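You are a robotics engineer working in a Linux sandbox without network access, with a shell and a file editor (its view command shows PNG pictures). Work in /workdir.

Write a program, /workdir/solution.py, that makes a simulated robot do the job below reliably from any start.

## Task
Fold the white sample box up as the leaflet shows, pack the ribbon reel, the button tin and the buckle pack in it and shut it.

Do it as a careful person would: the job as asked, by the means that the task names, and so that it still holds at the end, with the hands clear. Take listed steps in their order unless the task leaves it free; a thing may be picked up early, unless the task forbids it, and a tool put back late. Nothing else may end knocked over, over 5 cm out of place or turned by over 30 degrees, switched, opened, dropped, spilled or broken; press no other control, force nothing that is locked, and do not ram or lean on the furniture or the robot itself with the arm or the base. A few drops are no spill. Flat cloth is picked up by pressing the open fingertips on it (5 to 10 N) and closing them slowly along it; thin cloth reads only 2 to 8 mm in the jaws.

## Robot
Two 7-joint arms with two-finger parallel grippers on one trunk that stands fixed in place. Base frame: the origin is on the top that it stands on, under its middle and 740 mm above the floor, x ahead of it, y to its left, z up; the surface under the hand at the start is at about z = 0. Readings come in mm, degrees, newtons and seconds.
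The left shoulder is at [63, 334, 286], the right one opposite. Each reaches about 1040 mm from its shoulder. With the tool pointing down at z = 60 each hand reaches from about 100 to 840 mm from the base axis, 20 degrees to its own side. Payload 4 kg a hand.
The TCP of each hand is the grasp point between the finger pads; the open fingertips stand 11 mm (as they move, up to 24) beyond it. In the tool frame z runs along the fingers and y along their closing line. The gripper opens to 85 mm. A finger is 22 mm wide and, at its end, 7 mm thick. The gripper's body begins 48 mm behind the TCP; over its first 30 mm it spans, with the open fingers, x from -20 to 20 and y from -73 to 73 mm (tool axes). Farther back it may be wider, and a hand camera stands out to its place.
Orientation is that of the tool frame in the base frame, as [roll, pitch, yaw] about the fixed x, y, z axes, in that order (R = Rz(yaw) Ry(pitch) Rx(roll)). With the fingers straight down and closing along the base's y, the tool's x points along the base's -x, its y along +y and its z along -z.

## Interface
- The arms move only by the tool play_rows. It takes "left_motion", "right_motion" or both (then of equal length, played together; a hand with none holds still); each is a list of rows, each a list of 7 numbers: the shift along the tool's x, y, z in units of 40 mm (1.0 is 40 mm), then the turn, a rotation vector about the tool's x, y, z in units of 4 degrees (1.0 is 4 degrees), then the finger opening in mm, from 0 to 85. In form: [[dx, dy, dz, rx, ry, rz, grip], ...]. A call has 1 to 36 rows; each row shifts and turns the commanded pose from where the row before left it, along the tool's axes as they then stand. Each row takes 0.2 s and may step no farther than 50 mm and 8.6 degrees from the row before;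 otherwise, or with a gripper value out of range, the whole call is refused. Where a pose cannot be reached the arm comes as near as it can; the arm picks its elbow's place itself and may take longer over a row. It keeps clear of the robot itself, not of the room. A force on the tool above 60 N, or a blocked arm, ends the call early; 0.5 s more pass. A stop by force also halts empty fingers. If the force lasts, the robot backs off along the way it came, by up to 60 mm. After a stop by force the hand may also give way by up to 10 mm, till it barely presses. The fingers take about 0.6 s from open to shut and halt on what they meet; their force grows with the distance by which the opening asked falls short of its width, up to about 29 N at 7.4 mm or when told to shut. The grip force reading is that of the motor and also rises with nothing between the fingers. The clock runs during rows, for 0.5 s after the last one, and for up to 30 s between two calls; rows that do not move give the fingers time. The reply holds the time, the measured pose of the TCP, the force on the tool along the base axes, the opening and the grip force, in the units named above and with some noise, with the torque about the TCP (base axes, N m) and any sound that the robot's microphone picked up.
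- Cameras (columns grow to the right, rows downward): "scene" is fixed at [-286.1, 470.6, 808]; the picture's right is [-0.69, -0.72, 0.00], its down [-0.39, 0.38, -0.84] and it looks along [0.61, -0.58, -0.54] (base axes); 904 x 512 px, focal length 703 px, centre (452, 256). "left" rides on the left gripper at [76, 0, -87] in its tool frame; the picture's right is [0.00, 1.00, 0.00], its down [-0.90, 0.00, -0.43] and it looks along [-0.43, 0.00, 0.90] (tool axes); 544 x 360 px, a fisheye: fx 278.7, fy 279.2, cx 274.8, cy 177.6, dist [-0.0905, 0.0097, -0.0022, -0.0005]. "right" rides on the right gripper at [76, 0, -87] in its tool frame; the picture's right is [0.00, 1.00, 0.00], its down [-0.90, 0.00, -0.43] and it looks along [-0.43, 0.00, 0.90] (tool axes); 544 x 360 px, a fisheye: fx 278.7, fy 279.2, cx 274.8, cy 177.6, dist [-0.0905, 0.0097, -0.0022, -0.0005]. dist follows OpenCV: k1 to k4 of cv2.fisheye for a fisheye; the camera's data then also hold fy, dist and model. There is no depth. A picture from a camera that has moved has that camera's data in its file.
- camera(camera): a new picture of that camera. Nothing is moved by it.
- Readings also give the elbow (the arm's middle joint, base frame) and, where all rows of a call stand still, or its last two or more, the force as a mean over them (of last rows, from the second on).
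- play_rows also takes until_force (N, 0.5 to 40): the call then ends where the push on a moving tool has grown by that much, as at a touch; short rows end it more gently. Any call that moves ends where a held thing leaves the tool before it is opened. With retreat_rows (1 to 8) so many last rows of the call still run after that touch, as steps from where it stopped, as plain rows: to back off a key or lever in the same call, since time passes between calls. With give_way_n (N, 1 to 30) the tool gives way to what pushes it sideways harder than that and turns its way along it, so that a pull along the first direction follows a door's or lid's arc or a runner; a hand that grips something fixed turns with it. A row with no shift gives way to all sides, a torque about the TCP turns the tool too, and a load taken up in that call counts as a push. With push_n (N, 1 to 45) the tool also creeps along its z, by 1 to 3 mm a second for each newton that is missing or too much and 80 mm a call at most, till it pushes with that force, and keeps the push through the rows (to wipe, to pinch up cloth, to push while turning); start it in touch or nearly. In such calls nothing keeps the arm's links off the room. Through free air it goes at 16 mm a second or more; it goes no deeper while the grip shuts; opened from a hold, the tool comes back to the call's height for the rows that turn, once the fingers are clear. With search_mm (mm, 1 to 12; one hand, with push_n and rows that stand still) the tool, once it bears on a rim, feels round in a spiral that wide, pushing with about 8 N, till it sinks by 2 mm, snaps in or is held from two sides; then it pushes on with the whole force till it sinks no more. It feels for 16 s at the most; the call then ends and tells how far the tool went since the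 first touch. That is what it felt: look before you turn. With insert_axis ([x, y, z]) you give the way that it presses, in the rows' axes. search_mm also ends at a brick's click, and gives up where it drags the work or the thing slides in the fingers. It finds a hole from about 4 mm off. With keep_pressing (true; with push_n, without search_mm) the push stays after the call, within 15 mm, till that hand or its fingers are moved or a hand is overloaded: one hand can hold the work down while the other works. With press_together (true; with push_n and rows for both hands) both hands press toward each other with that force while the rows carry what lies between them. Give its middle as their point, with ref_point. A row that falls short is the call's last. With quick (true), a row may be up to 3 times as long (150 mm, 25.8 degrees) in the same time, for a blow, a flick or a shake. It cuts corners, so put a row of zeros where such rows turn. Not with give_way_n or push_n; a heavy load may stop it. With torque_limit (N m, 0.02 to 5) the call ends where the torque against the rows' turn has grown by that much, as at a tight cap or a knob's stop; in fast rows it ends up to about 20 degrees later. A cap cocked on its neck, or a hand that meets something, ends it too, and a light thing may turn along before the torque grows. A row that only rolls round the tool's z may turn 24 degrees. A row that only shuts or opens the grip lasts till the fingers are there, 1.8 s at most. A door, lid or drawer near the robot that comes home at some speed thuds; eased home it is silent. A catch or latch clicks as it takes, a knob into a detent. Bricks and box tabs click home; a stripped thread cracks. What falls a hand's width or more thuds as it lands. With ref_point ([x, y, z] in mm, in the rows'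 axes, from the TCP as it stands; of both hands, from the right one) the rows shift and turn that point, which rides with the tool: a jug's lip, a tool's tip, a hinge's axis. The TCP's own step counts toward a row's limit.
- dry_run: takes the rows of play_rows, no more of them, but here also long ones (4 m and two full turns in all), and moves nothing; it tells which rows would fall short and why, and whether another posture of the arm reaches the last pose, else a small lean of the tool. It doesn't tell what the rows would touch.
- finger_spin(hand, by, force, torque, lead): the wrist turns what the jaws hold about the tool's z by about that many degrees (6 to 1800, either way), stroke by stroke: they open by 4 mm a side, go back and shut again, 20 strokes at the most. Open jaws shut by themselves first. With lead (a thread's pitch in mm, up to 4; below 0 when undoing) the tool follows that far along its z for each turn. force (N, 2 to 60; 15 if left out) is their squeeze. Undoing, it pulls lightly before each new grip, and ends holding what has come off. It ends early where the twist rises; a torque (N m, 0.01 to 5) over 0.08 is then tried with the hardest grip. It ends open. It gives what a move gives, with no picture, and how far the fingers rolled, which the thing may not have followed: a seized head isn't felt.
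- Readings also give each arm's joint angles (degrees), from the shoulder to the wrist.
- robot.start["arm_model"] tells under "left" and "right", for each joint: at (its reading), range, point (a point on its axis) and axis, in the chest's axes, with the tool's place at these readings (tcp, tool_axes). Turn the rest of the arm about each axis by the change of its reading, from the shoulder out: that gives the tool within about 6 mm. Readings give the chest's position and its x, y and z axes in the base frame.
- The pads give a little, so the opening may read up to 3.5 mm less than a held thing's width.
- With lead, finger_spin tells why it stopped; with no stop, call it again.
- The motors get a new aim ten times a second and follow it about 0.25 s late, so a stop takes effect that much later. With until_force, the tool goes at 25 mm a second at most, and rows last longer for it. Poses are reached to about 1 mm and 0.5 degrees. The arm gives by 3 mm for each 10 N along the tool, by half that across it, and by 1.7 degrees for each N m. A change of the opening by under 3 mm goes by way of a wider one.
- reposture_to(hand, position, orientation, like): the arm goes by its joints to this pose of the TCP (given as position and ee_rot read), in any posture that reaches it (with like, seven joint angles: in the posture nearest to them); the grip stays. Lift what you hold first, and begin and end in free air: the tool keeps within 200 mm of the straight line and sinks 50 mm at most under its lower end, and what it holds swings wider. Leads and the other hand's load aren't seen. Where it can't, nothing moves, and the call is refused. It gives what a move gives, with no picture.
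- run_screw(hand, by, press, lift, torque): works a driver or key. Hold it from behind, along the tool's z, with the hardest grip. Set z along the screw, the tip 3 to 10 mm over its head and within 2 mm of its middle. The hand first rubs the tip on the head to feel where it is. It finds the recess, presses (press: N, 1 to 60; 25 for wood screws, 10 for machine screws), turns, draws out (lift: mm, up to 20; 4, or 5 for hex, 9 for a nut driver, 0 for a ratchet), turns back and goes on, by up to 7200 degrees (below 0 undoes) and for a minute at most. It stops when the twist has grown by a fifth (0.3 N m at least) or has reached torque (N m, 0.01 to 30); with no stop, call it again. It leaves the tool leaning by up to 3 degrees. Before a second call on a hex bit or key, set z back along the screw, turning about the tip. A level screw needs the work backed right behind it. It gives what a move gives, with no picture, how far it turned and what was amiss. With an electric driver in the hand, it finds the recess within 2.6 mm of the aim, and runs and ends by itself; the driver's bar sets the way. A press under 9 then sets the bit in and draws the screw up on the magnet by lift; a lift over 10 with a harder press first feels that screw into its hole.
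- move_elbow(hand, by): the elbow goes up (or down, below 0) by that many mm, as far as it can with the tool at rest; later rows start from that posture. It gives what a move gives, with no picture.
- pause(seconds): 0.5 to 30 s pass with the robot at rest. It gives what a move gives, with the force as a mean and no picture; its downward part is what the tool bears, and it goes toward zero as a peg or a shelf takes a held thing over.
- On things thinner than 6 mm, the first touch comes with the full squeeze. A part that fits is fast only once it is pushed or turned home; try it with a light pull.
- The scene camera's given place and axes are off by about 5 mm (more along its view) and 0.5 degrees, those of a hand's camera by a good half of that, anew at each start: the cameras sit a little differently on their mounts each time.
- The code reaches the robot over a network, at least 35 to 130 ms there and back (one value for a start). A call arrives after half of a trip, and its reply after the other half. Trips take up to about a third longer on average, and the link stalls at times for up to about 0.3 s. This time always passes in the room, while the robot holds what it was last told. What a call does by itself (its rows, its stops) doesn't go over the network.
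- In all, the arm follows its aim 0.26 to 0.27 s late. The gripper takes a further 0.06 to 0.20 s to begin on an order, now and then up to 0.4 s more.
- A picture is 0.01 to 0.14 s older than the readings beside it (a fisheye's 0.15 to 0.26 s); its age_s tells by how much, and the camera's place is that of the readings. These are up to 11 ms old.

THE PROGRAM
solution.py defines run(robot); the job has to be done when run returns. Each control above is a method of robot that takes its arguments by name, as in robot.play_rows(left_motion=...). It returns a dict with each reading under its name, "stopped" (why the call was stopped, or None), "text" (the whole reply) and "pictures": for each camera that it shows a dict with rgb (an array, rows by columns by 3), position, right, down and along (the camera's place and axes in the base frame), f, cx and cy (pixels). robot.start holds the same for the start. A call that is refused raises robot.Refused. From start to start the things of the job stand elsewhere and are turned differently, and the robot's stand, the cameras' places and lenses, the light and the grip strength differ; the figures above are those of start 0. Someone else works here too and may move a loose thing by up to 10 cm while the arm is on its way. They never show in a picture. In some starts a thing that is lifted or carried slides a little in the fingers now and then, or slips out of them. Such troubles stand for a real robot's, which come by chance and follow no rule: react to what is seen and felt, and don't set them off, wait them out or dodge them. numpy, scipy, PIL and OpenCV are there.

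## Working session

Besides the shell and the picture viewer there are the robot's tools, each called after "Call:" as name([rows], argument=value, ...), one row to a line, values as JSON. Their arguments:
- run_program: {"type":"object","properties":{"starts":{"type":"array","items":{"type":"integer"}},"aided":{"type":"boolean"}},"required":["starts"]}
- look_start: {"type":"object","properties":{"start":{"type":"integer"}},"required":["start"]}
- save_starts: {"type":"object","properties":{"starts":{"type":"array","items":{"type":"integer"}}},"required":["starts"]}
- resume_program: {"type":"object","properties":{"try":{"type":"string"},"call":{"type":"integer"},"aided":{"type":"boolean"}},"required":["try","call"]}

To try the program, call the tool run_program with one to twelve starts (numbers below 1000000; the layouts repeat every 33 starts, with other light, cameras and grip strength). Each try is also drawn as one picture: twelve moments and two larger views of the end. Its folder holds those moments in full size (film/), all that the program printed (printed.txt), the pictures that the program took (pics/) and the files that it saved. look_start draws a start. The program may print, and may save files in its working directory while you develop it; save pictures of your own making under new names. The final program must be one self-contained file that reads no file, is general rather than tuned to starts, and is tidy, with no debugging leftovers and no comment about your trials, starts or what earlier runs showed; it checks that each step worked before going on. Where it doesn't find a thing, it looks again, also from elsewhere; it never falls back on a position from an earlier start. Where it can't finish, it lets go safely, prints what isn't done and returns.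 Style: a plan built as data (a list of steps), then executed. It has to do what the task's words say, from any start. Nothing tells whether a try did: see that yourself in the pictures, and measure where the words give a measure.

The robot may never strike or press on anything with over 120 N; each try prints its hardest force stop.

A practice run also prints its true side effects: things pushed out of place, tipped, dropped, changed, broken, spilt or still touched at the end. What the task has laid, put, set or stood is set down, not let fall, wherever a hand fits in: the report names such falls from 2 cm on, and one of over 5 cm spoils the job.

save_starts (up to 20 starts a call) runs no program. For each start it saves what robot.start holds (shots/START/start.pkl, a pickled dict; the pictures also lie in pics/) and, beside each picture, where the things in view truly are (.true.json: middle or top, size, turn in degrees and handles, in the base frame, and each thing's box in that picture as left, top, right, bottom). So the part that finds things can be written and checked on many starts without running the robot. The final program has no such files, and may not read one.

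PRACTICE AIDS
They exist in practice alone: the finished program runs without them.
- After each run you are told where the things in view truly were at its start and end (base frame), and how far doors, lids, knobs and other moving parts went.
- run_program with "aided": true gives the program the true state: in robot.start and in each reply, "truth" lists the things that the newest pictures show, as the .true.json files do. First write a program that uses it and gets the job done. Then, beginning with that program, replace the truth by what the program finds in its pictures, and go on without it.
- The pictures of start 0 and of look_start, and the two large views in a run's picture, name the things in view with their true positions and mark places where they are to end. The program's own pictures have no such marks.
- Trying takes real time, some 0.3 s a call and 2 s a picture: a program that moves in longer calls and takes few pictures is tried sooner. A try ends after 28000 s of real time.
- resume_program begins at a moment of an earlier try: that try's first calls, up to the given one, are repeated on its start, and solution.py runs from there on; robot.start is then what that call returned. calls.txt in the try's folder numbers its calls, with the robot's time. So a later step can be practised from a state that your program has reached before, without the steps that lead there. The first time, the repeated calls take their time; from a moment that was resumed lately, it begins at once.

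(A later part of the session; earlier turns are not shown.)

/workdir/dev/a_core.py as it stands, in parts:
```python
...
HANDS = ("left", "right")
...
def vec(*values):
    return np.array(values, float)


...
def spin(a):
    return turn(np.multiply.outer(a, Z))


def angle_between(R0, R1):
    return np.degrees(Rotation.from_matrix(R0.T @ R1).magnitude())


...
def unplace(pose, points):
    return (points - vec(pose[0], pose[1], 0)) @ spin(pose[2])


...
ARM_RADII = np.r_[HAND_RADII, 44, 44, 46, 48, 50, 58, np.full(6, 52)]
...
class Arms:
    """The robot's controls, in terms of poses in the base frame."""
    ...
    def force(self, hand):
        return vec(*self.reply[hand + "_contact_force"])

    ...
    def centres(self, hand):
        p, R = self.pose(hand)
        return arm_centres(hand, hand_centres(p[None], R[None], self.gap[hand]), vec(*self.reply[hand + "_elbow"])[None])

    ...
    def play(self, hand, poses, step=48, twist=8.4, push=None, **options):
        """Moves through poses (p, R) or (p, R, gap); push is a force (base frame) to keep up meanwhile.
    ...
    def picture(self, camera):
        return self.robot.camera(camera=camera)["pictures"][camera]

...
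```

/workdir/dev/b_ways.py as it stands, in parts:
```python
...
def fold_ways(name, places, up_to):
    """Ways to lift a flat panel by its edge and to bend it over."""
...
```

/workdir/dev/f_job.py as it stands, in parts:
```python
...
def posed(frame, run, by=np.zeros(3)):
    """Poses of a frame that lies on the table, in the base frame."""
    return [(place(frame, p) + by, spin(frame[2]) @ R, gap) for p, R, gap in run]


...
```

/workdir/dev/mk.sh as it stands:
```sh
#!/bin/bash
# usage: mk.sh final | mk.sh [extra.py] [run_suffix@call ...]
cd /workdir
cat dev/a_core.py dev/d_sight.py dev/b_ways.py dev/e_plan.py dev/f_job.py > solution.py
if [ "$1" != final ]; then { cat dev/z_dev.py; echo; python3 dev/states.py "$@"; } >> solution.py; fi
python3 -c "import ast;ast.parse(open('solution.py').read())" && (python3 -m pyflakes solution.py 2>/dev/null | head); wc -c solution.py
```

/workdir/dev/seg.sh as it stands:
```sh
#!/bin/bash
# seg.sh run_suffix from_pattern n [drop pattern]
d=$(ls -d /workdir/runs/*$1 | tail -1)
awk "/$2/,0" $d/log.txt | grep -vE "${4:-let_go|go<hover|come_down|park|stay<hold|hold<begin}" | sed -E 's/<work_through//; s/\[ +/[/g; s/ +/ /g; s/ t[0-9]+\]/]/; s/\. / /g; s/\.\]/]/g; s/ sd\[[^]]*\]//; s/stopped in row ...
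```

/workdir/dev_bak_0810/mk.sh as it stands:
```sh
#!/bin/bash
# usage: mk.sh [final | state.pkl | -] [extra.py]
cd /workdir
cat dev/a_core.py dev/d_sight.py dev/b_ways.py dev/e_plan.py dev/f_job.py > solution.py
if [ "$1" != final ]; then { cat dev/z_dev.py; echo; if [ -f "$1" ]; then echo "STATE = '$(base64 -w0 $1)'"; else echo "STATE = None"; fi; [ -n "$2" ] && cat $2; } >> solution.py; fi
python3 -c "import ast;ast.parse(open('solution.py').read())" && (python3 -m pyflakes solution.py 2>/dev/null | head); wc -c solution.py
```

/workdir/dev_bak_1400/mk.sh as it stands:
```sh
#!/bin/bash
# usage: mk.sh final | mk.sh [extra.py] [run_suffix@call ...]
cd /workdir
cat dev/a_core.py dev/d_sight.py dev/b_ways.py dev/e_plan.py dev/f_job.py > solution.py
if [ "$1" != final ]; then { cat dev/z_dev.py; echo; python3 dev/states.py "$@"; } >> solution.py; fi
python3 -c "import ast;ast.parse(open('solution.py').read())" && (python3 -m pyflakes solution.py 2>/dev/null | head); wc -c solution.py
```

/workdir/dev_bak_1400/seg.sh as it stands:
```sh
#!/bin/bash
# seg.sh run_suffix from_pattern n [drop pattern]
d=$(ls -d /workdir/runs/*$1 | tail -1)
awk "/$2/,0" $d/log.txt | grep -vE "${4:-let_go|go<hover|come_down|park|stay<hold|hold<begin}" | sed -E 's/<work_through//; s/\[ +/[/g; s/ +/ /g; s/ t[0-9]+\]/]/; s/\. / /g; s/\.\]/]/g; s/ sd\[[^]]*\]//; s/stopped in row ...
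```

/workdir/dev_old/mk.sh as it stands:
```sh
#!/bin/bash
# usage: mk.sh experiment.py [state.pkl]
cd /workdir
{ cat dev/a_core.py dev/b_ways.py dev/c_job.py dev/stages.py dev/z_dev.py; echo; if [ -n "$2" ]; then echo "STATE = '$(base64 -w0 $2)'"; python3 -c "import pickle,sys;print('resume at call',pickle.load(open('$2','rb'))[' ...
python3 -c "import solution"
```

```bash
cd /workdir; cat dev/z_dev.py; cat dev/states.py dev/ed.py
```

```text
# ================================================================ development glue
import pickle, base64, traceback, sys
np.set_printoptions(precision=1, suppress=True, linewidth=220)
SHORT = {"front wall": "front", "wall top": "top", "inner wall": "inner", "back wall": "back", "lid flap": "flap",
         "left lid wing": "left wing", "right lid wing": "right wing", "": "box"}
LOG, LOOKS, DEV = open("log.txt", "w"), [], {}
def log(*a): print(*a, file=LOG, flush=True)
def abbr(n): return ''.join(w[0] for w in n.split()) if ' ' in n else n


class Spy:
    def __init__(self, robot, count=0):
        self.r, self.count, self.T, self.Refused, self.start, self.told, self.pics = robot, count, {}, robot.Refused, robot.start, {}, []
        self.keep(robot.start)

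    def keep(self, reply):
        self.seen = set()
        for t in reply.get("truth") or []:
            n = t["name"].replace("white sample box", "").strip()
            self.T[SHORT.get(n, n)] = t
            self.seen.add(SHORT.get(n, n))

    def true_box(self):
        b = self.T.get("box")
        return vec(*b["centre"][:2], b["yaw"]) if b else None

    def __getattr__(self, name):
        def call(**k):
            reply = getattr(self.r, name)(**k)
            self.count += 1
            self.keep(reply)
            if name == "dry_run":
                if "short" in reply["text"] or not DEV.get("dry"): log("  DRY", reply["text"][:200]); DEV["dry"] = 1
                return reply
            if name == "camera":
                self.pics.append(self.count)
                return reply
            job = DEV["job"]; f = sys._getframe(1); names = []
            while f and len(names) < 3:
                if f.f_code.co_name not in ("play", "shift", "wrapped", "call"): names.append(f.f_code.co_name)
                f = f.f_back
            s = f"  [{self.count} t{reply['clock']:.0f}] {'<'.join(names[:2])}"
            for hand in HANDS:
                if hand + "_motion" in k or name == "pause" and not (job.held and job.held[0] == hand):
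                    F = vec(*reply.get(hand + "_mean force", reply[hand + "_contact_force"]))
                    s += f" {hand[0].upper()}{unplace(job.box, vec(*reply[hand + '_position']))} F{F @ spin(job.box[2])} g{reply[hand + '_finger_gap']:.0f}"
            off = [round(np.linalg.norm(posture(h, vec(*reply[h + '_position'])[None], Rotation.from_euler('xyz', reply[h + '_ee_rot'], degrees=True).as_matrix()[None])[1][0] - reply[h + '_elbow'])) for h in HANDS]
            if max(off) > 60 or name == "move_elbow": s += f" E{off[0]}/{off[1]}"
            if job.held: s += f" H{reply[job.held[0] + '_contact_force'][2]:.0f}"
            if reply.get("heard"): s += f" HEARD {reply['heard']}"
            if reply.get("stopped"): s += " touch" if "as was asked" in reply["stopped"] else " STOP " + reply["stopped"][:110]
            m = re.search(r"\(row[^)]*short[^)]*\)", reply["text"]) or re.search(r".{0,50}(short|could not|can't).{0,50}", reply["text"])
            if m: s += " TEXT " + m[0][:90]; DEV["short"] = DEV.get("short", 0) + 1
            if "would meet" in reply["text"]:
                keep, job.arms.reply = job.arms.reply, reply
                a, b = (job.arms.centres(h)[0] for h in HANDS); job.arms.reply = keep
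                G = cdist(a, b) - ARM_RADII - ARM_RADII[:, None]; s += f" BALLS {G.min():.0f} {np.unravel_index(G.argmin(), G.shape)}".replace("np.int64", "")
                s += " elbow off " + str([round(np.linalg.norm(posture(h, *(x[None] for x in (vec(*reply[h + '_position']), Rotation.from_euler('xyz', reply[h + '_ee_rot'], degrees=True).as_matrix())))[1][0] - reply[h + '_elbow'])) for h in HANDS])
            ch = {n: t["now"] for n, t in self.T.items() if "now" in t and abs(t["now"] - self.told.get(n, 0)) > 1.5}
            self.told.update(ch)
            s += " | " + " ".join(f"{abbr(n)}={a:.0f}" for n, a in ch.items())
            if "box" in self.seen:
                b = self.true_box()
                if np.abs(b - self.told.get("_", 0)).max() > 2.5: s += f" box{b}"; self.told["_"] = b
                if self.T["box"]["tilt"] > 1: s += f" tilt{self.T['box']['tilt']}"
            log(s)
            return reply
        return call


def wrap_method(cls, name, before=None, after=None):
    plain = getattr(cls, name)
    def wrapped(self, *a, **k):
        token = before(self, *a, **k) if before else None
        try:
            out = plain(self, *a, **k)
        except (Trouble, Moved) as e:
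            if not getattr(e, "told", 0): e.told = 1; log(f"!! {name}: {type(e).__name__} {e}"); DEV["troubles"].append(f"{DEV['spy'].count}:{DEV.get('step')}:{str(e)[:40] or 'moved'}")
            raise
        if after: after(self, out, token, *a, **k)
        return out
    setattr(cls, name, wrapped)


def before_fit(sight, views):
    spy = DEV["spy"]
    LOOKS.append(dict(count=spy.count, calls=[v.call for v in views], cams=[v.camera for v in views], balls=[v.balls for v in views], state=sight.state.copy(), spread=sight.spread.copy(),
                      green=dict(sight.table_green), T=dict(spy.T), seen=set(spy.seen), step=DEV.get("step")))
    return sight.box
def after_fit(sight, out, old, views):
    spy = DEV["spy"]; b = spy.true_box(); s = f"  fit@{spy.count} share {out[0]:.2f} n{out[1]} moved{sight.box - old} sd{np.sqrt(np.diag(sight.spread)[:3])}"
    if b is not None and "box" in spy.seen:
        e = sight.box - b; e[2] = wrap(e[2]); s += f" ERR{e}"; DEV["err"].append(np.hypot(*e[:2]))
        s += " " + " ".join(f"{abbr(n)}:{a:.0f}/{spy.T[n]['now']:.0f}" for n, a in sight.angles.items() if n in spy.seen and abs(a - spy.T[n]["now"]) > 6)
    log(s)
wrap_method(Sight, "fit", before_fit, after_fit)
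wrap_method(Sight, "favours", None, lambda s, out, t, *a: log(f"  favours {out:.2f}"))
wrap_method(Sight, "search", lambda s, *a: s.box, lambda s, out, t, *a: log(f"  search moved {s.box - t}"))
def after_likely(s, out, t, views, cands):
    if cands: log("  likeliest", out, "true", {n: round(DEV["spy"].T[n]["now"]) for n in cands[0] if n in DEV["spy"].T})
wrap_method(Sight, "likeliest", None, after_likely)
def after_thing(s, out, t, views, name, *a):
    T = DEV["spy"].T.get(name)
    log(f"  find {name}@{DEV['spy'].count} {out[0]} score {out[1]:.2f}", T and f"true {T['centre']} yaw {T['yaw']} tilt {T['tilt']}")
wrap_method(Sight, "find_thing", None, after_thing)
def after_view(v, out, t, camera, data, balls): v.call, v.balls = DEV["spy"].count, balls
wrap_method(View, "__init__", None, after_view)
def before_step(job, step):
    DEV["step"] = abbr(step.name) + step.action[0]; log(f"== {step} at call {DEV['spy'].count}, box {job.box}")
for action in ("fold", "tuck_in", "curl", "lock", "swing_up", "shut", "pack"): wrap_method(Job, action, before_step)
def before_slide(job, legs):
    DEV["step"] = "slide"; DEV["slides"] += 1; log("== slide", *[f"{h} {g.P[-1]} {p[0]}->{p[-1]} ({len(p)})" for h, g, p in legs])
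wrap_method(Job, "slide", before_slide)
def save_state(job, todo):
    spy = DEV["spy"]
    state = dict(count=spy.count, T=spy.T, clock=job.arms.reply['clock'], sight={k: v for k, v in job.sight.__dict__.items() if k != 'room'}, room=DEV["room"], angles=job.angles, loose=job.loose, packed=job.packed,
                 placed=job.placed, held=job.held and job.held[0], gap=job.arms.gap, todo=[str(s) for s in todo])
    pickle.dump(state, open(f"state{spy.count:04d}.pkl", "wb")); pickle.dump(LOOKS, open("looks.pkl", "wb"))
    if DEV.get("until") and DEV["until"](job, todo): raise SystemExit
wrap_method(Job, "next_step", save_state)
def keep_room(room, *a): DEV["room"] = a
wrap_method(Room, "__init__", keep_room)
final_run, plain_init, plain_survey, plain_plan = run, Job.__init__, Job.survey, make_plan


def run(robot):
    global make_plan
    state = pickle.loads(base64.b64decode(STATE[min(STATE, key=lambda t: abs(t - robot.start["clock"] * 1.01))])) if STATE and robot.start["clock"] > 1 else None
    spy = Spy(robot, state["count"] if state else 0)
    DEV.update(spy=spy, troubles=[], err=[0], slides=0)
    def init(job, robot):
        plain_init(job, robot); DEV["job"] = job
        if state:
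            spy.T = {**state["T"], **spy.T}
            job.sight.__dict__.update(state["sight"]); job.room = job.sight.room = Room(*state["room"]); job.arms.gap = state["gap"]
            job.angles, job.loose, job.packed, job.placed = (state[k] for k in ("angles", "loose", "packed", "placed"))
            job.held = state["held"] and (state["held"], None)
            job.survey = lambda: None
    Job.__init__ = init
    if state: make_plan = lambda: [s for s in plain_plan() if str(s) in state["todo"] or s.name == "front" and "roll and lock: front" in state["todo"]]
    try:
        final_run(spy)
    except SystemExit:
        pass
    except Exception:
        log(traceback.format_exc()); print(traceback.format_exc()[-500:])
    pickle.dump(LOOKS, open("looks.pkl", "wb"))
    print(f"calls {spy.count} t{DEV['job'].arms.reply['clock']:.0f} cpu{time.process_time():.0f} slides {DEV['slides']} maxerr {max(DEV['err']):.1f} short {DEV.get('short', 0)}", *DEV["troubles"][:8], sep="; ")
import sys, glob, base64
S, extra = {}, ""
for a in sys.argv[1:]:
    if a.endswith(".py"): extra += open(a).read()
    elif "@" in a:
        suf, c = a.split("@"); d = sorted(glob.glob(f"/workdir/runs/*{suf}"))[-1]
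        t = [float(l.split()[1]) for l in open(d + "/calls.txt") if l.split()[0] == c][0]
        S[t] = base64.b64encode(open(f"{d}/state{int(c):04d}.pkl", "rb").read()).decode()
print("STATE =", repr(S)); print(extra)
def sub(path, old, new, count=1):
    path = "/workdir/dev/" + path
    s = open(path).read()
    assert s.count(old) >= 1, (path, old)
    if count == 1: assert s.count(old) == 1, (path, old, s.count(old))
    open(path, "w").write(s.replace(old, new))
def between(path, start, end, new):
    path = "/workdir/dev/" + path
    s = open(path).read()
    a = s.index(start); b = s.index(end, a) if end else len(s)
    open(path, "w").write(s[:a] + new + s[b:])
```

```bash
cd /workdir; D='let_go|go<hover|come_down|park|stay<hold|hold<begin|reach<|touch<lift|raise_el|search|likeliest'; W=200 dev/seg.sh 064_start50 "^== " 45 "$D"
```

```text
== fold: right side at call 15, box [266.4 -305 10.6]
 fit@19 share 0.99 n272 moved[0.1 -0 0 ] ERR[-0.5 -0 -0.3] 
 fit@29 share 0.85 n279 moved[-0.4 -1.3 0 ] ERR[-0.9 0.7 -0.3] 
 DRY every row is in reach
 [31] begin<fold R[131.1 -40.2 47.9] F[0.1 0.2 -0.1] g60 H36 | 
 [36] lift_edge<fold R[118.6 -40.8 21.1] F[7.4 0.5 -0.1] g61 H35 | 
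 [37] lift_edge<fold R[117.4 -41.5 20.9] F[10.9 -0.3 0.8] g62 H36 | 
 [38] lift_edge<fold R[116.9 -41.7 20.5] F[10.9 -0.8 1.8] g62 H37 | 
 [39] lift_edge<fold R[116.6 -41.9 20.3] F[14.1 -1.2 2.4] g62 H37 | 
 [40] lift_edge<fold R[102 -43.2 54.4] F[11.9 -3.9 3.8] g62 H36 | rs=41 box[264 -308 10]
 [41] fold R[44.5 -37 49.3] F[11.5 6.6 21.9] g38 H38 | rbe=-26 rs=147 rfe=-26
 [42] fold R[43.3 -37.1 40.5] F[9.2 10.2 17.9] g38 H38 | rbe=-73 rs=160 rfe=-73
 [43] pause<let_set R[42.5 -37.7 40.1] F[8.4 10 18.6] g38 H37 | rbe=-78 rfe=-78
 [44] let_set<fold R[86.8 -43.3 89 ] F[0.2 -0.5 0.1] g36 E4/65 H37 | rbe=-43 rs=93 rfe=-43
 favours 0.86
 fit@47 share 0.83 n235 moved[-2.5 -1.6 -0.9] ERR[-0.5 1.1 -0.3] 
== slide right [96.5 0 52 ] [263.5 -307.9 9.7]->[323.5 -7.9 9.7] (16)
 fit@54 share 0.91 n429 moved[-0.4 3.9 -0.3] ERR[-0.8 -0 -0.6] 
 [58] slide<next_step R[95.9 0.2 49.7] F[0.5 -0.3 0.2] g30 | 
 [59] close<slide R[95.9 0.2 49.8] F[-0 -0.1 0.1] g3 | rs=90
 [60] slide<next_step R[159.3 148.4 54.7] F[0.2 0.7 -0.5] g3 | box[301 -148 10]
 [61] slide<next_step R[141.2 135.7 50.5] F[-0 0.5 0.2] g3 | box[323 -7 10]
 [62] set_gap<slide R[97.6 -0.9 50.6] F[0.1 -0.2 -0.1] g30 | 
 [63] slide<next_step R[96.9 -1 110.1] F[0.3 -0.7 -0.2] g30 | 
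 fit@66 share 0.91 n416 moved[1.9 -0.9 -0 ] ERR[1.1 -0.3 -0.4] 
== fold: left side at call 66, box [324.1 -7.3 9.6]
 fit@71 share 0.87 n397 moved[-0.6 -0.5 -0 ] ERR[0.5 -0.7 -0.5] 
 fit@81 share 0.89 n291 moved[-0.3 0.1 0.1] ERR[0.2 -0.7 -0.4] 
 [83] begin<fold R[-130.6 -40.3 46.5] F[-0.4 0.7 -0.9] g60 H38 | 
 [88] lift_edge<fold R[-117.3 -40.4 21.2] F[-10 2 3.4] g61 H38 | 
 [89] lift_edge<fold R[-116.9 -40.4 21 ] F[-12.4 3.2 4.2] g62 H38 | 
 [90] lift_edge<fold R[-103 -42.7 53.9] F[-11.2 -0.2 4.7] g62 H37 | ls=40
 [91] fold R[-81.6 -41.4 72.9] F[-0.5 0.3 -1.4] g42 H5 STOP row 4 (right hand): the force on the tool passed its limit at 60 N (the readings are from after the | ls=78 box[328 -8 11] tilt2
 [92] fold R[-46.6 -38.9 43.7] F[-2.8 0.7 -1 ] g36 H3 | box[360 4 15]
 [93] pause<let_set R[-46.6 -39 43.8] F[-1.6 0 -0.9] g36 H2 | 
 [94] let_set<fold R[-88.2 -41.2 97.1] F[-0.2 0.3 0.1] g36 H4 | ls=47
 favours 0.94
 fit@97 share 0.21 n257 moved[2.4 -0.8 -0.5] ERR[-34.3 -12.5 -6.8] ls:92/47 lfe:-42/0 lbe:-42/0
 fit@97 share 0.25 n265 moved[1.5 -0.1 0.9] ERR[-26.6 -6.5 -6 ] ls:93/47 lfe:-42/0 lbe:-42/0
 fit@97 share 0.24 n261 moved[1.7 -1.4 0.5] ERR[-26.6 -6 -5.9] ls:93/47 lfe:-42/0 lbe:-42/0
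== tuck in: left front ear at call 97, box [323.2 -7.7 9.6]
 fit@101 share 0.18 n334 moved[2 -0.8 -0.7] ERR[-34.8 -12.4 -7 ] ls:93/47 lfe:-42/0 lbe:-42/0
 fit@101 share 0.27 n339 moved[-0.3 -1.2 -0.4] ERR[-25.1 -8.1 -6.3] ls:92/47 lfe:-42/0 lbe:-43/0
 fit@101 share 0.22 n340 moved[3.8 -2 -0.3] ERR[-28.5 -7.9 -7.2] ls:92/47 lfe:-42/0 lbe:-43/0
!! tuck_in: Trouble the box is not to be seen as it should be
```

```bash
cd /workdir; d=$(ls -d runs/064_start50); ls $d $d/film | head -50; sed -n 60,95p $d/calls.txt | cut -c1-220; awk '/== fold: left side/,/== tuck/' $d/log.txt | cut -c1-230 | head -30
```

```text
runs/064_start50:
calls.txt
film
film.png
log.txt
looks.pkl
pics
printed.txt
solution.py
state0015.pkl
state0047.pkl
state0097.pkl
state0109.pkl
state0140.pkl
state0161.pkl
state0188.pkl
state0222.pkl
state0245.pkl
state0259.pkl
state0276.pkl
state0291.pkl

runs/064_start50/film:
00_0s.png
01_38s.png
02_64s.png
03_118s.png
04_146s.png
05_191s.png
06_237s.png
07_301s.png
08_367s.png
09_395s.png
10_429s.png
11_458s.png
60 121.8 s play_rows
61 123.9 s play_rows
62 124.9 s play_rows
63 126.0 s play_rows
64 126.5 s camera
65 126.6 s camera
66 126.7 s camera
67 129.2 s play_rows
68 135.7 s play_rows
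69 136.2 s camera
70 136.3 s camera
71 136.4 s camera
72 137.8 s play_rows
73 138.7 s play_rows
74 140.2 s play_rows
75 141.6 s play_rows
76 142.4 s play_rows
77 144.3 s play_rows
78 145.1 s play_rows
79 145.6 s camera
80 145.7 s camera
81 145.9 s camera
82 146.3 s dry_run
83 147.5 s play_rows
84 148.3 s play_rows
85 149.2 s play_rows
86 150.0 s play_rows
87 151.2 s play_rows
88 152.4 s play_rows
89 153.3 s play_rows
90 154.5 s play_rows
91 155.9 s play_rows
92 157.3 s play_rows
93 161.9 s pause
94 163.7 s play_rows
95 164.2 s camera
== fold: left side at call 66, box [324.1  -7.3   9.6]
  [67 t129] park<make_room R[  44.2 -143.5  301.7] F[-1.  -0.   0.3] g30 | 
  [68 t136] go<hover L[ 60.4  21.5 127.5] F[ 0.3  0.4 -0.2] g0 | 
  fit@71 share 0.87 n397 moved[-0.6 -0.5 -0. ] sd[0.3 0.5 0.1] ERR[ 0.5 -0.7 -0.5] 
  [72 t138] come_down<hold L[57.9 23.1 67.2] F[-0.2  0.6  0.1] g0 | 
  [73 t139] reach<come_down L[50.   9.5 41.8] F[-0.1 -0.2 -0.1] g0 | 
  [74 t140] touch<come_down L[50.6  8.3 29. ] F[0.2 0.4 1.3] g0 touch | 
  [75 t142] stay<hold L[50.4  8.4 27.3] F[-2.9  7.6 26.1] g0 H38 | 
  [76 t142] hold<begin L[50.2  8.7 27.2] F[-1.4 -0.4 33.7] g0 H34 | 
  [77 t144] go<hover R[-134.   -41.3  137.3] F[-0.8  0.1  0. ] g60 H39 | 
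  [78 t145] reach<go R[-129.   -39.3  134.6] F[ 0.6  0.1 -0.3] g60 H39 | 
  fit@81 share 0.89 n291 moved[-0.3  0.1  0.1] sd[0.3 0.6 0.2] ERR[ 0.2 -0.7 -0.4] 
  [83 t148] begin<fold R[-130.6  -40.3   46.5] F[-0.4  0.7 -0.9] g60 H38 | 
  [84 t148] reach<lift_edge R[-126.4  -39.7   25.8] F[ 1.5 -0.3  0.5] g60 H38 | 
  [85 t149] reach<lift_edge R[-125.6  -39.3   24.1] F[-0.3 -0.2  0.5] g60 H38 | 
  [86 t150] reach<lift_edge R[-125.5  -40.5   25.8] F[-0.5  0.5 -0.2] g60 H37 | 
  [87 t151] touch<lift_edge R[-125.3  -40.7   21.9] F[ 0.2 -0.6  0.1] g60 H38 touch | 
  [88 t152] lift_edge<fold R[-117.3  -40.4   21.2] F[-10.    2.    3.4] g61 H38 | 
  [89 t153] lift_edge<fold R[-116.9  -40.4   21. ] F[-12.4   3.2   4.2] g62 H38 | 
  [90 t154] lift_edge<fold R[-103.   -42.7   53.9] F[-11.2  -0.2   4.7] g62 H37 | ls=40
  [91 t156] fold<work_through R[-81.6 -41.4  72.9] F[-0.5  0.3 -1.4] g42 H5 STOP stopped in row 4 (right hand): the force on the tool passed its limit at 60 N (the readings are from after the | ls=78 box[328.  -8.  11.] tilt2
  [92 t157] fold<work_through R[-46.6 -38.9  43.7] F[-2.8  0.7 -1. ] g36 H3 |  box[360.   4.  15.]
  [93 t162] pause<let_set R[-46.6 -39.   43.8] F[-1.6  0.  -0.9] g36 H2 | 
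  [94 t164] let_set<fold R[-88.2 -41.2  97.1] F[-0.2  0.3  0.1] g36 H4 | ls=47
  favours 0.94
  fit@97 share 0.21 n257 moved[ 2.4 -0.8 -0.5] sd[1.1 1.3 0.6] ERR[-34.3 -12.5  -6.8] ls:92/47 lfe:-42/0 lbe:-42/0
  search moved [ 8.6  5.2 -0.6]
  fit@97 share 0.25 n265 moved[ 1.5 -0.1  0.9] sd[1.  1.2 0.4] ERR[-26.6  -6.5  -6. ] ls:93/47 lfe:-42/0 lbe:-42/0
  search moved [ 8.5  7.  -0.1]
  fit@97 share 0.24 n261 moved[ 1.7 -1.4  0.5] sd[0.9 1.2 0.4] ERR[-26.6  -6.   -5.9] ls:93/47 lfe:-42/0 lbe:-42/0
```

```bash
cd /workdir; cat > tmp/exp50.py <<'EOF'

def run(robot):
    arms = Arms(robot); arms.gap.update(left=0.0, right=60.0)
    box = vec(323.3, -7.7, 9.6)
    p, R = arms.pose("right")
    ways = fold_ways("left side", (0, -40, 40), 161)
    way = min(ways, key=lambda w: np.linalg.norm(posed(box, w.runs["lift"])[-1][0] - p) + angle_between(posed(box, w.runs["lift"])[-1][1], R))
    def tell(tag):
        r = arms.reply
        T = {t["name"].replace("white sample box", "").strip(): t for t in r.get("truth") or []}
        print(tag, unplace(box, vec(*r["right_position"])), arms.force("right") @ spin(box[2]), "g", r["right_finger_gap"], "L", arms.force("left") @ spin(box[2]),
              r["right_joint angles"], T.get("left side", {}).get("now"), [t.get("now") for n, t in T.items() if "left" in n and "side" in n], r["stopped"])
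    tell("start")
    print(arms.reply["left_ee_rot"], arms.reply["right_ee_rot"], arms.reply["left_elbow"], arms.reply["right_elbow"])
    for k, pose in enumerate(posed(box, way.runs["over"])[:5]):
        print("aim", unplace(box, pose[0]), pose[2])
        stop = arms.play("right", [pose]); tell(k)
        a, b = (arms.centres(h)[0] for h in HANDS); G = cdist(a, b) - ARM_RADII - ARM_RADII[:, None]; print("  gap", G.min().round(), np.unravel_index(G.argmin(), G.shape))
        arms.picture("scene")
        if stop: print(arms.reply["text"][:600]); break
EOF
dev/mk.sh tmp/exp50.py
```

```text
106463 solution.py
```

Call:
resume_program(try="064_start50", call=90, aided=true)

```text
start 50: the program ran to its end; ended at 158 s after 6 calls; force stops 1, the hardest at 65 N; side effects: trim box is still touched; trim box left side is still touched; picture: runs/066_start50/film.png
truly, at the start (base frame, mm): white sample box middle [267.0, -305.0, 2.0], turned 11.0 degrees; ribbon reel middle [283.0, -792.0, 19.0], turned 32.0 degrees; white sample box inside top [266.0, -304.0, 3.0], turned 11.0 degrees; button tin middle [238.0, -720.0, 18.0], turned 32.0 degrees; buckle pack middle [186.0, -637.0, 18.0], turned 32.0 degrees; white sample box right lid wing middle [335.0, -66.0, 2.0], turned to 0.0 degrees (shut 90.0, open 0.0); white sample box right back ear middle [366.0, -173.0, 2.0], turned to 0.0 degrees (shut 90.0, open 0.0); trimmings board middle [232.0, -712.0, 5.0], turned 32.0 degrees; teal t-shirt middle [-128.0, -804.0, 36.0]; sample basket middle [-120.0, -800.0, 30.0], turned 90.0 degrees; white sample box right side middle [387.0, -283.0, 2.0], turned to 0.0 degrees (shut 90.0, open 0.0); white sample box lid middle [226.0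, -90.0, 2.0], turned to 0.0 degrees (shut 90.0, open 0.0); white sample box back wall middle [246.0, -195.0, 2.0], turned to -0.0 degrees (shut 90.0, open 0.0); white sample box left front ear middle [168.0, -439.0, 2.0], turned to -0.0 degrees (shut 90.0, open 0.0); white sample box lid flap middle [207.0, 11.0, 2.0], turned to 0.0 degrees (shut 90.0, open 0.0); white sample box inner wall middle [298.0, -472.0, 2.0], turned to -0.0 degrees (shut 90.0, open 0.0)
truly, at the end (base frame, mm): white sample box middle [332.0, -7.0, 2.0], turned 12.0 degrees; ribbon reel middle [283.0, -792.0, 19.0], turned 32.0 degrees; white sample box inside top [331.0, -6.0, 3.0], turned 12.0 degrees; button tin middle [238.0, -720.0, 18.0], turned 32.0 degrees; buckle pack middle [186.0, -637.0, 18.0], turned 32.0 degrees; white sample box right side middle [426.0, 12.0, 27.0], turned to 90.1 degrees (shut 90.0, open 0.0); white sample box left side middle [228.0, -29.0, 25.0], turned to 68.4 degrees (shut 90.0, open 0.0); white sample box left front ear middle [251.0, -139.0, 25.0], turned to 0.2 degrees (shut 90.0, open 0.0); white sample box back wall middle [309.0, 103.0, 2.0], turned to 0.0 degrees (shut 90.0, open 0.0); white sample box right back ear middle [424.0, 118.0, 27.0], turned to -42.7 degrees (shut 90.0, open 0.0); white sample box front wall middle [354.0, -117.0, 2.0], turned to 0.1 degrees (shut 90.0, open 0.0); white sample box right front ear middle [467.0, -86.0, 27.0], turned to -42.7 degrees (shut 90.0, open 0.0); white sample box wall top middle [360.0, -146.0, 2.0], turned to -0.0 degrees (shut 90.0, open 0.0); white sample box left back ear middle [205.0, 81.0, 25.0], turned to 0.4 degrees (shut 90.0, open 0.0); white sample box inner wall middle [366.0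, -173.0, 2.0], turned to -0.0 degrees (shut 90.0, open 0.0); white sample box lid middle [287.0, 207.0, 2.0], turned to -0.0 degrees (shut 90.0, open 0.0)
truly, parts that move: white sample box right lid wing turns from 90 (shut) to 0 (open) degrees: 0 at the start, 0 to 0.1 on the way, 0.1 at the end; white sample box right back ear turns from 90 (shut) to 0 (open) degrees: 0 at the start, -78.3 to 0.2 on the way, -42.7 at the end; white sample box right side turns from 90 (shut) to 0 (open) degrees: 0 at the start, 0 to 160.9 on the way, 90.1 at the end; white sample box lid turns from 90 (shut) to 0 (open) degrees: 0 at the start, -0.3 to 0.1 on the way, -0 at the end; white sample box back wall turns from 90 (shut) to 0 (open) degrees: -0 at the start, -0.1 to 0.4 on the way, 0 at the end; white sample box left front ear turns from 90 (shut) to 0 (open) degrees: -0 at the start, -0 to 0.2 on the way, 0.2 at the end; white sample box lid flap turns from 90 (shut) to 0 (open) degrees: 0 at the start, 0 to 0 on the way, 0 at the end; white sample box inner wall turns from 90 (shut) to 0 (open) degrees: -0 at the start, -0 to -0 on the way, -0 at the end
start [-103.   -42.6   53.9] [-12.1   0.2   4.9] g 61.7 L [-0.1  0.1 37.2] [53.9, 28.0, -8.7, 132.8, 24.4, 18.6, 15.3] 40.3 [40.3] None
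[160.9, 15.6, 21.8] [175.7, 0.4, 99.9] [310.5, 200.8, 598.5] [181.9, -173.0, 659.0]
aim [-91.6 -40.   59.4] 60.0
0 [-94.2 -42.6  61.4] [-13.2  -5.5  11.6] g 62.0 L [-0.1  0.1 36.7] [50.5, 27.3, -10.9, 131.3, 23.3, 21.0, 18.2] 53.4 [53.4] None
  gap 70.0 (np.int64(15), np.int64(8))
aim [-77.1 -40.   59.4] 60.0
1 [-76.9 -42.1  68.8] [-14.  -15.   33.1] g 63.6 L [ 0.4 -0.1 36.1] [45.4, 27.4, -14.0, 128.2, 21.8, 24.6, 22.4] 73.7 [73.7] None
  gap 58.0 (np.int64(15), np.int64(8))
aim [-80.8 -40.   67.1] 36.0
2 [-81.5 -41.2  69.7] [ 0.4 -0.3 -0.5] g 46.1 L [1.2 1.  3.9] [56.2, 25.5, -5.5, 131.8, 26.6, 20.0, 13.4] 74.6 [74.6] stopped in row 1 (right hand): the force on the tool passed its limit at 65 N (the readings are from after the stop); the commanded pose is now the measured one
  gap 67.0 (np.int64(15), np.int64(8))
clock: 157.9
left_position: [374.1, 9.3, 28.2]
left_ee_rot: [160.8, 15.5, 21.8]
left_contact_force: [1.0, 1.2, 3.9]
left_moment: [0.04, -0.07, 0.0]
left_finger_gap: 0.0
left_grip_force: 35.2
left_joint angles: [27.8, 41.7, -2.1, 115.7, -55.3, 27.5, -3.0]
left_elbow: [312.5, 203.6, 598.7]
right_position: [249.8, -61.9, 69.7]
right_ee_rot: [172.0, 0.3, 99.3]
right_contact_force: [0.4, -0.2, -0.5]
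right_moment: [-0.02, 0.04, 0.01]
right_finger_gap: 46.1
right_grip_force: 0.1
right_joint angles: [56.2, 25.5, -5.5, 131.8, 26.6, 20.0, 13.4]
right_elbow: [167.1, -184.2, 664.9]
right joints allow a tu
```

```bash
cd /workdir; awk '/^class Sight/,/def find_table/' dev/d_sight.py; grep -h -o "STOP .*" runs/06[0-5]*/log.txt | sed -E 's/[0-9]+/N/g' | cut -c1-100 | sort | uniq -c
```

```text
class Sight:
    """Finds things in pictures.  It keeps an estimate, with its spread, of the box's pose, of the angles
    of its creases and of how each camera sits on its mount."""

    def __init__(self):
        self.state = np.zeros(3 + len(CREASES) + 6 * len(CAMERAS))
        self.spread = np.diag(np.r_[np.full(3 + len(CREASES), 0.2), [1.6, 1.6, 3.6, 0.2, 0.2, 0.25] * 2, 6, 6, 10, 0.6, 0.6, 0.6] ** 2)
        self.table_green, self.room = {}, None

    @property
    def box(self):
        return self.state[:3].copy()

    @property
    def angles(self):
        return dict(zip(CREASES, self.state[3:]))

    @staticmethod
    def mount(camera):
        return 3 + len(CREASES) + 6 * CAMERAS.index(camera) + np.arange(6)

    def expect(self, index, value, doubt):
        self.state[index] = value
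        self.spread[index, :] = self.spread[:, index] = 0
        self.spread[index, index] = np.square(doubt)

    def expect_box(self, pose, doubt):
        self.expect([0, 1, 2], pose, vec(doubt, doubt, doubt / 3))

    def expect_angle(self, name, angle, doubt):
        self.expect(3 + CREASES.index(name), angle, doubt)

    def learn_table_colour(self, views):
        """For each camera: the table is the greenest of the large, dull areas."""
        for camera in CAMERAS:
            green = np.concatenate([v.green[v.plain & ~v.hidden] for v in views if v.camera == camera])
            counts, edges = np.histogram(green, 200, (-0.1, 0.1))
            counts = ndimage.gaussian_filter1d(counts.astype(float), 2)
            peaks = np.flatnonzero((counts == ndimage.maximum_filter1d(counts, 9)) & (counts > 0.2 * counts.max()))
            self.table_green[camera] = edges[peaks[-1]]

    def plane(self, view, kind):
        """How much each pixel looks like a kind of thing."""
        if kind not in view.planes:
            view.planes[kind] = np.where(view.hidden, np.nan, self.likeness(view, kind)).astype(np.float32)
        return view.planes[kind].copy()

    def likeness(self, view, kind):
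        tint = view.green - self.table_green[view.camera]
        table = view.plain & (abs(tint) < 0.014) & ~view.hidden
        usual, warmth = (np.median(view.light[table]), np.median(view.warm[table])) if table.sum() > 2000 else (5.0, 0.25)
        table &= view.light < usual + 0.27
        if kind == "table":
            return table
        if kind == "card":
            return 1.0 * (~table & (view.light > usual + 0.05) & (view.warm < 0.42)) - table
        if kind == "covered table":
            signs = [(view.light - usual - 0.28) / 0.04, (-0.011 - tint) / 0.005, (view.warm - warmth - 0.13) / 0.05]
            return np.clip(np.max(signs, 0), -1, 1) * (view.light > usual - 1) * (view.bare_table(self.room) if self.room else 1)
        if kind == "board":
            value = np.clip((usual - view.light) / 0.3, -0.5, 1) + np.clip(tint / 0.025, -1, 1)
            return np.where((abs(tint) > 0.07) | (view.warm > 0.48), 1, value)
        if kind == "ribbon reel":
            return (view.red > 0.5) & (tint < -0.25) & (view.warm - view.red < 0.25)
        if kind == "button tin":
            return ndimage.binary_fill_holes((tint > 0.075) & (view.red < 0.03) & (abs(view.warm - 0.18) < 0.22))
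        return (view.warm < -0.1) & (tint < -0.03)

    def pixels(self, view, points):
        return view.project(points, self.state[self.mount(view.camera)])

    def silhouette(self, view, angles=()):
        """Where the box should be in a view, with some of its creases at other angles."""
        mask = np.zeros(view.light.shape, np.uint8)
        for name, (R, t) in panel_frames({**self.angles, **dict(angles)}).items():
            border = self.pixels(view, place(self.box, BORDERS[name] @ R.T + t))
            cv2.fillPoly(mask, [np.round(border * 8).astype(np.int32)], 1, shift=3)
        return mask

    def evidence(self, views, kind, at_box=None):
        """A function that tells how much points of the room look like a kind of thing in these views;
        at_box is what the box's own pixels are to count as."""
        planes = [self.plane(view, kind) for view in views]
        for view, plane in zip(views, planes if at_box is not None else []):
            plane[cv2.dilate(self.silhouette(view), np.ones((7, 7), np.uint8)) > view.hidden] = at_box
        return lambda points: mean_seen(np.array([v.read(plane, self.pixels(v, points)) for v, plane in zip(views, planes)]))

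    def find_table(self, views):
      1 STOP stopped in row N (left hand): the arm was blocked (hand on something outside); the commanded po
     10 STOP stopped in row N (left hand): the arm was blocked; the commanded pose is now the measured one |
      2 STOP stopped in row N (left hand): the force on the tool passed its limit at N N (the readings are f
      3 STOP stopped in row N (left hand): the held thing left the tool; the commanded pose is now the measu
      5 STOP stopped in row N (right hand): the arm was blocked; the commanded pose is now the measured one 
      3 STOP stopped in row N (right hand): the force on the tool passed its limit at N N (the readings are 
      3 STOP stopped in row N (right hand): the held thing left the tool; the commanded pose is now the meas
```

```bash
cd /workdir; D='let_go|go<hover|come_down|park|stay<hold|hold<begin|reach<|raise_el|search|likeliest|fit@'; W=150 dev/seg.sh 064_start42 "== fold: right wing" 34 "$D"; echo; W=170 dev/seg.sh 064_start47 "== tuck in: right back ear" 16 'let_go|go<hover|come_down|park|stay<hold|hold<begin|reach<|raise_el|search'
```

```text
== fold: right wing at call 342, box [235.8 -295.3 552.9]
 [348] begin<fold R[117.4 254.3 46.9] F[-0.4 -0.1 -0.6] g60 H28 | 
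 [350] touch<lift_edge R[114.4 257.3 21.6] F[-0.1 -0.1 0.3] g60 H28 touch | 
 [351] lift_edge<fold R[103.9 256.7 20.9] F[5.5 -0.2 4.5] g61 H28 | 
 [352] lift_edge<fold R[101.4 257.7 21.1] F[9.2 1 3.7] g62 H28 | 
 [353] lift_edge<fold R[100.2 258.4 20.9] F[11.8 2.2 2.1] g62 H27 | 
 [354] lift_edge<fold R[83.3 257.1 48.4] F[1.2 -0.3 -0.4] g60 H28 | 
 [355] fold R[47 255.3 35 ] F[-0.6 0.1 0.1] g36 H27 | 
 [356] fold R[47 256.2 34.3] F[0 0.5 -0.3] g36 H27 | 
 [357] pause<let_set R[47 256.2 34.3] F[0 -0.1 0 ] g36 H27 | 
 [358] let_set<fold R[87.6 255.8 89.6] F[0.2 0.4 -0.5] g36 H27 | 
 favours -0.44
!! fold: Trouble the right wing has not stayed where it should
 [362] release R[87.8 255 110.3] F[-0.1 -1.1 0.5] g36 H26 | 
== fold: left wing at call 369, box [233.7 -290.9 554.4]
 [389] begin<fold R[-117.7 255.6 45.7] F[0.3 1.3 0.2] g60 H28 | 
 [393] touch<lift_edge R[-114.5 257.3 21.9] F[0.1 -0.4 0.9] g60 H28 touch | 
 [394] lift_edge<fold R[-106.1 256.4 21.1] F[-6.4 0.7 0.2] g61 H27 | 
 [395] lift_edge<fold R[-103.4 257.7 21.3] F[-8.9 1.7 -0.6] g61 H26 | 
 [396] lift_edge<fold R[-102.3 258 20.9] F[-11.8 3 0.4] g62 H27 | 
 [397] lift_edge<fold R[-102 258.1 20.5] F[-10.7 1.8 2.2] g62 H28 | 
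 [398] lift_edge<fold R[-101.5 258.5 20.4] F[-11.3 1.3 3.7] g62 H28 | 
 [399] lift_edge<fold R[-100.7 258.9 20.4] F[-13.1 0.8 4.1] g62 H28 | 
 [400] lift_edge<fold R[-87 258.7 49.3] F[-11.8 2.8 3.5] g62 H28 | lw=41
 [401] fold R[-40.9 254.8 34.8] F[-1.4 0.2 5.1] g36 H28 | lw=169
 [402] fold R[-45.5 255.5 33.2] F[-0 -0.4 3.8] g37 H27 | 
 [403] pause<let_set R[-45.7 255.6 33.1] F[0 -1 3.8] g37 H28 | 
 [404] let_set<fold R[-85.4 256.3 87.9] F[-0.4 0.3 0.1] g36 H28 | lw=98
 favours 0.93
== fold: right wing at call 407, box [234.8 -301.4 552.8]
 [413] begin<fold R[117.2 255.3 45.8] F[-0.4 0.2 -0.4] g60 H27 | 
 [417] touch<lift_edge R[113.9 256.7 21.6] F[0.3 0 -0.4] g60 H28 touch | 
 [418] lift_edge<fold R[104 255.8 21.2] F[6.6 1.7 1.9] g61 H28 | 
 [419] lift_edge<fold R[101.2 256.7 21.1] F[8.7 2.8 1.8] g62 H28 | 

== tuck in: right back ear at call 93, box [200.2 -82 0.1]
 fit@100 share 0.77 n469 moved[-0.2 -0.9 -0 ] ERR[0 -1.8 0 ] 
 fit@110 share 0.84 n338 moved[-0.4 0.1 -0.1] ERR[-1.4 -1.8 -0 ] 
 [112] begin<tuck_in R[151.2 84.4 85 ] F[0.1 0.1 0.6] g0 E5/90 H37 | 
 [113] tuck_in R[127.2 117.1 36.4] F[0.8 0.1 -0.2] g0 E5/61 H37 TEXT (row 7: the arm would meet the other arm; short by 9.0 mm and 0.0 degrees) BALLS 33 ((28), (28)) elbo
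 [114] pause<tuck_in R[127.3 116.8 36.5] F[0 -0.3 -0.1] g0 H38 | 
 [115] tuck_in R[62.3 114.7 92.1] F[-0.4 -0.1 -0.5] g0 H38 | rbe=7 rs=93 lbe=-23 box[179 -98 7]
 favours 0.00
!! tuck_in: Trouble the right back ear has not stayed where it should
 [119] release R[61.8 115 109.5] F[-0.3 1.1 -0.3] g0 H38 | 
 fit@128 share 0.24 n419 moved[-4.3 -5.8 3 ] ERR[11.3 3.4 -5 ] rbe:-41/7
 fit@128 share 0.74 n398 moved[-2.4 -1.5 4.4] ERR[-0.1 -1.5 -0.4] rbe:-44/7
== tuck in: right back ear at call 128, box [183.9 -93.5 7.6]
 fit@133 share 0.77 n372 moved[0.3 0.7 -0 ] ERR[0.2 -0.8 -0.4] lbe:-42/-28 rbe:-37/7
 fit@144 share 0.80 n215 moved[-1 -0.7 -0.2] ERR[-0.8 -1.5 -0.7] lbe:-42/-28 rbe:-40/7
 [146] begin<tuck_in R[150.5 82.8 86.1] F[0.9 0.7 0 ] g0 H36 | 
```

```bash
cd /workdir; awk '/def favours/,/def search/' dev/d_sight.py | head -60; grep -n "    def " dev/d_sight.py | cut -c1-110 | tail -16; D='let_go|go<hover|come_down|park|stay<hold|hold<begin|reach<|raise_el|search|likeliest|fit@|begin<|pause|let_set'; awk '/== fold: right wing at call 407/,/== swing/' runs/064_start42/log.txt | grep -vE "$D" | sed -E 's/<work_through//; s/\[ +/[/g; s/ +/ /g; s/ t[0-9]+\]/]/' | cut -c1-120 | grep -vE "fold R|release" | head; awk '/== fold: right wing at call 407/,/== swing/' runs/064_start42/log.txt | grep -E "==|lift_edge<fold" | sed -E 's/\[ +/[/g; s/ +/ /g' | cut -c1-100 | head -24
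```

```text
    def favours(self, views, angles, rather_than):
        """From -1 to 1: how much better one set of angles than another explains the views."""
        votes = []
        for view in views:
            sign = self.silhouette(view, angles).astype(int) - self.silhouette(view, rather_than)
            clear = cv2.erode(np.uint8(sign != 0), np.ones((5, 5), np.uint8)) > view.hidden
            votes.append((sign * self.plane(view, "covered table"))[clear])
        votes = np.concatenate(votes)
        return votes.sum() / (np.count_nonzero(votes) + 200)

    def likeliest(self, views, candidates):
        """Of some sets of the creases' angles, the one that best parts card from table; or none, if none is
        clearly better than the estimate."""
        planes = [np.nan_to_num(self.plane(view, "covered table")) for view in views] if candidates else []

        def score(angles):
            return sum(np.vdot(self.silhouette(view, angles), plane) for view, plane in zip(views, planes)) + 100 * (not angles)
        return max([{}, *candidates], key=score)

    def edges(self, view, reach):
        """Measures across the outline for a step in lightness that parts card from table.  Gives the offsets
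        found, how they change with the state, and how many places were in view."""
        points, normal = self.outline(view)
        if not len(normal):
            return np.zeros(0), np.zeros((0, len(self.state))), 0

        def pixels(state):
            return view.project(place(state[:3], points(state)), state[self.mount(view.camera)])
        at = pixels(self.state)
        steps = np.arange(-reach - 5, reach + 5.1, 0.5)
        across = at[:, None] + steps[:, None] * normal[:, None]
        lines = np.exp(view.read(view.light, across[:, 6:-6]))
        seen = np.isfinite(lines).all(1)
        lines = np.nan_to_num(lines, nan=1.0)
        covered = np.nan_to_num(view.read(self.plane(view, "covered table"), across))
        parting = np.clip(ndimage.correlate1d(covered, np.repeat([1, 0, -1], (7, 3, 7)) / 14, 1)[:, 8:-8], 0, 1)
        fall, steps = (lines[:, :-4] - lines[:, 4:]) / lines.max(1, keepdims=True), steps[8:-8]
        merit = np.sqrt(abs(fall)) * np.where(fall > 0, 1, parting) * (0.3 + parting)
        best = (merit * (1 - 0.5 * (steps / (reach + 1)) ** 2))[:, 2:-2].argmax(1) + 2
        peak = np.take_along_axis(fall, best[:, None] + np.arange(-2, 3), 1)
        peak *= np.sign(peak[:, 2:3])
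        _, slope, curve = np.polynomial.polynomial.polyfit(np.linspace(-1, 1, 5), peak.T, 2)
        summit = -slope / np.minimum(2 * curve, -1e-6)
        offset = steps[best] + summit
        good = seen & (peak[:, 2] > 0.05) & (abs(summit) < 0.8) & (lines.min(1) > 40)
        slopes = np.zeros((len(at), len(self.state)))
        for i in np.r_[:3 + len(CREASES), self.mount(view.camera)]:
            slopes[:, i] = ((pixels(self.state + 0.1 * np.eye(len(self.state))[i]) - at) * normal).sum(1) / 0.1
        return offset[good], slopes[good], seen.sum()

    def fit(self, views):
        """Improves the estimate by the box's outline in these views.  Gives the share of the outline that
        agrees with it, and how many places of it were in view."""
        before, belief = self.state.copy(), np.linalg.inv(self.spread)
        for reach, scale in ((10, 4.0), (6, 2.0), (4, 1.0), (3, 0.7)):
            offsets, slopes, counts = zip(*[self.edges(view, reach) for view in views])
            offsets, slopes, change = np.concatenate(offsets), np.vstack(slopes), np.zeros(len(before))
            for _ in range(6):
                misfit = offsets - slopes @ change
                weighted = slopes.T / (1 + (misfit / scale) ** 2) ** 2 / (2.5 * scale) ** 2
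216:    def evidence(self, views, kind, at_box=None):
224:    def find_table(self, views):
230:    def find_leaflet(self, views, table):
241:    def find_blank(self, views, table):
247:    def find_thing(self, views, name, middle, span, base):
255:    def find_board(self, views, middle):
259:    def find_clutter(self, views, table, leaflet, board):
269:    def outline(self, view):
293:        def points(state):
297:    def search(self, views, span):
311:    def favours(self, views, angles, rather_than):
321:    def likeliest(self, views, candidates):
326:        def score(angles):
330:    def edges(self, view, reach):
337:        def pixels(state):
361:    def fit(self, views):
== fold: right wing at call 407, box [234.8 -301.4 552.8]
 [417] touch<lift_edge R[113.9 256.7 21.6] F[0.3 0. -0.4] g60 H28 touch | 
 favours -0.60
!! fold: Trouble the right wing has not stayed where it should
== fold: right wing at call 437, box [235. -293.1 553.7]
 [457] touch<lift_edge R[113.4 255.6 21.7] F[0.4 -1.1 -0.2] g60 H36 touch | 
 favours 0.94
== swing up: back at call 469, box [237.6 -299.6 554.5]
== fold: right wing at call 407, box [234.8 -301.4 552.8]
 [418 t565] lift_edge<fold R[104. 255.8 21.2] F[6.6 1.7 1.9] g61 H28 | 
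 [419 t566] lift_edge<fold R[101.2 256.7 21.1] F[8.7 2.8 1.8] g62 H28 | 
 [420 t567] lift_edge<fold R[99.3 257.3 20.9] F[10.9 2.8 1.6] g62 H28 | 
 [421 t568] lift_edge<fold R[98.3 257.6 20.6] F[12.3 2.5 3. ] g62 H27 | 
 [422 t569] lift_edge<fold R[80.7 255.8 48.3] F[-1.2 -0. -0.3] g60 H29 | rw=2
== fold: right wing at call 437, box [235. -293.1 553.7]
 [458 t622] lift_edge<fold R[104. 255.2 21.6] F[6.6 -0.1 -0.4] g61 H36 | 
 [459 t622] lift_edge<fold R[102. 256. 21.1] F[13.4 4.2 0.4] g62 H35 | 
 [460 t623] lift_edge<fold R[101.9 255.9 21. ] F[12.3 3.3 0.8] g62 H35 | 
 [461 t624] lift_edge<fold R[101.7 256. 20.6] F[14.4 3.6 3.3] g63 H35 | 
 [462 t625] lift_edge<fold R[89.1 256.4 49.6] F[11.8 3.5 4.7] g63 H38 | rw=44
== swing up: back at call 469, box [237.6 -299.6 554.5]
```

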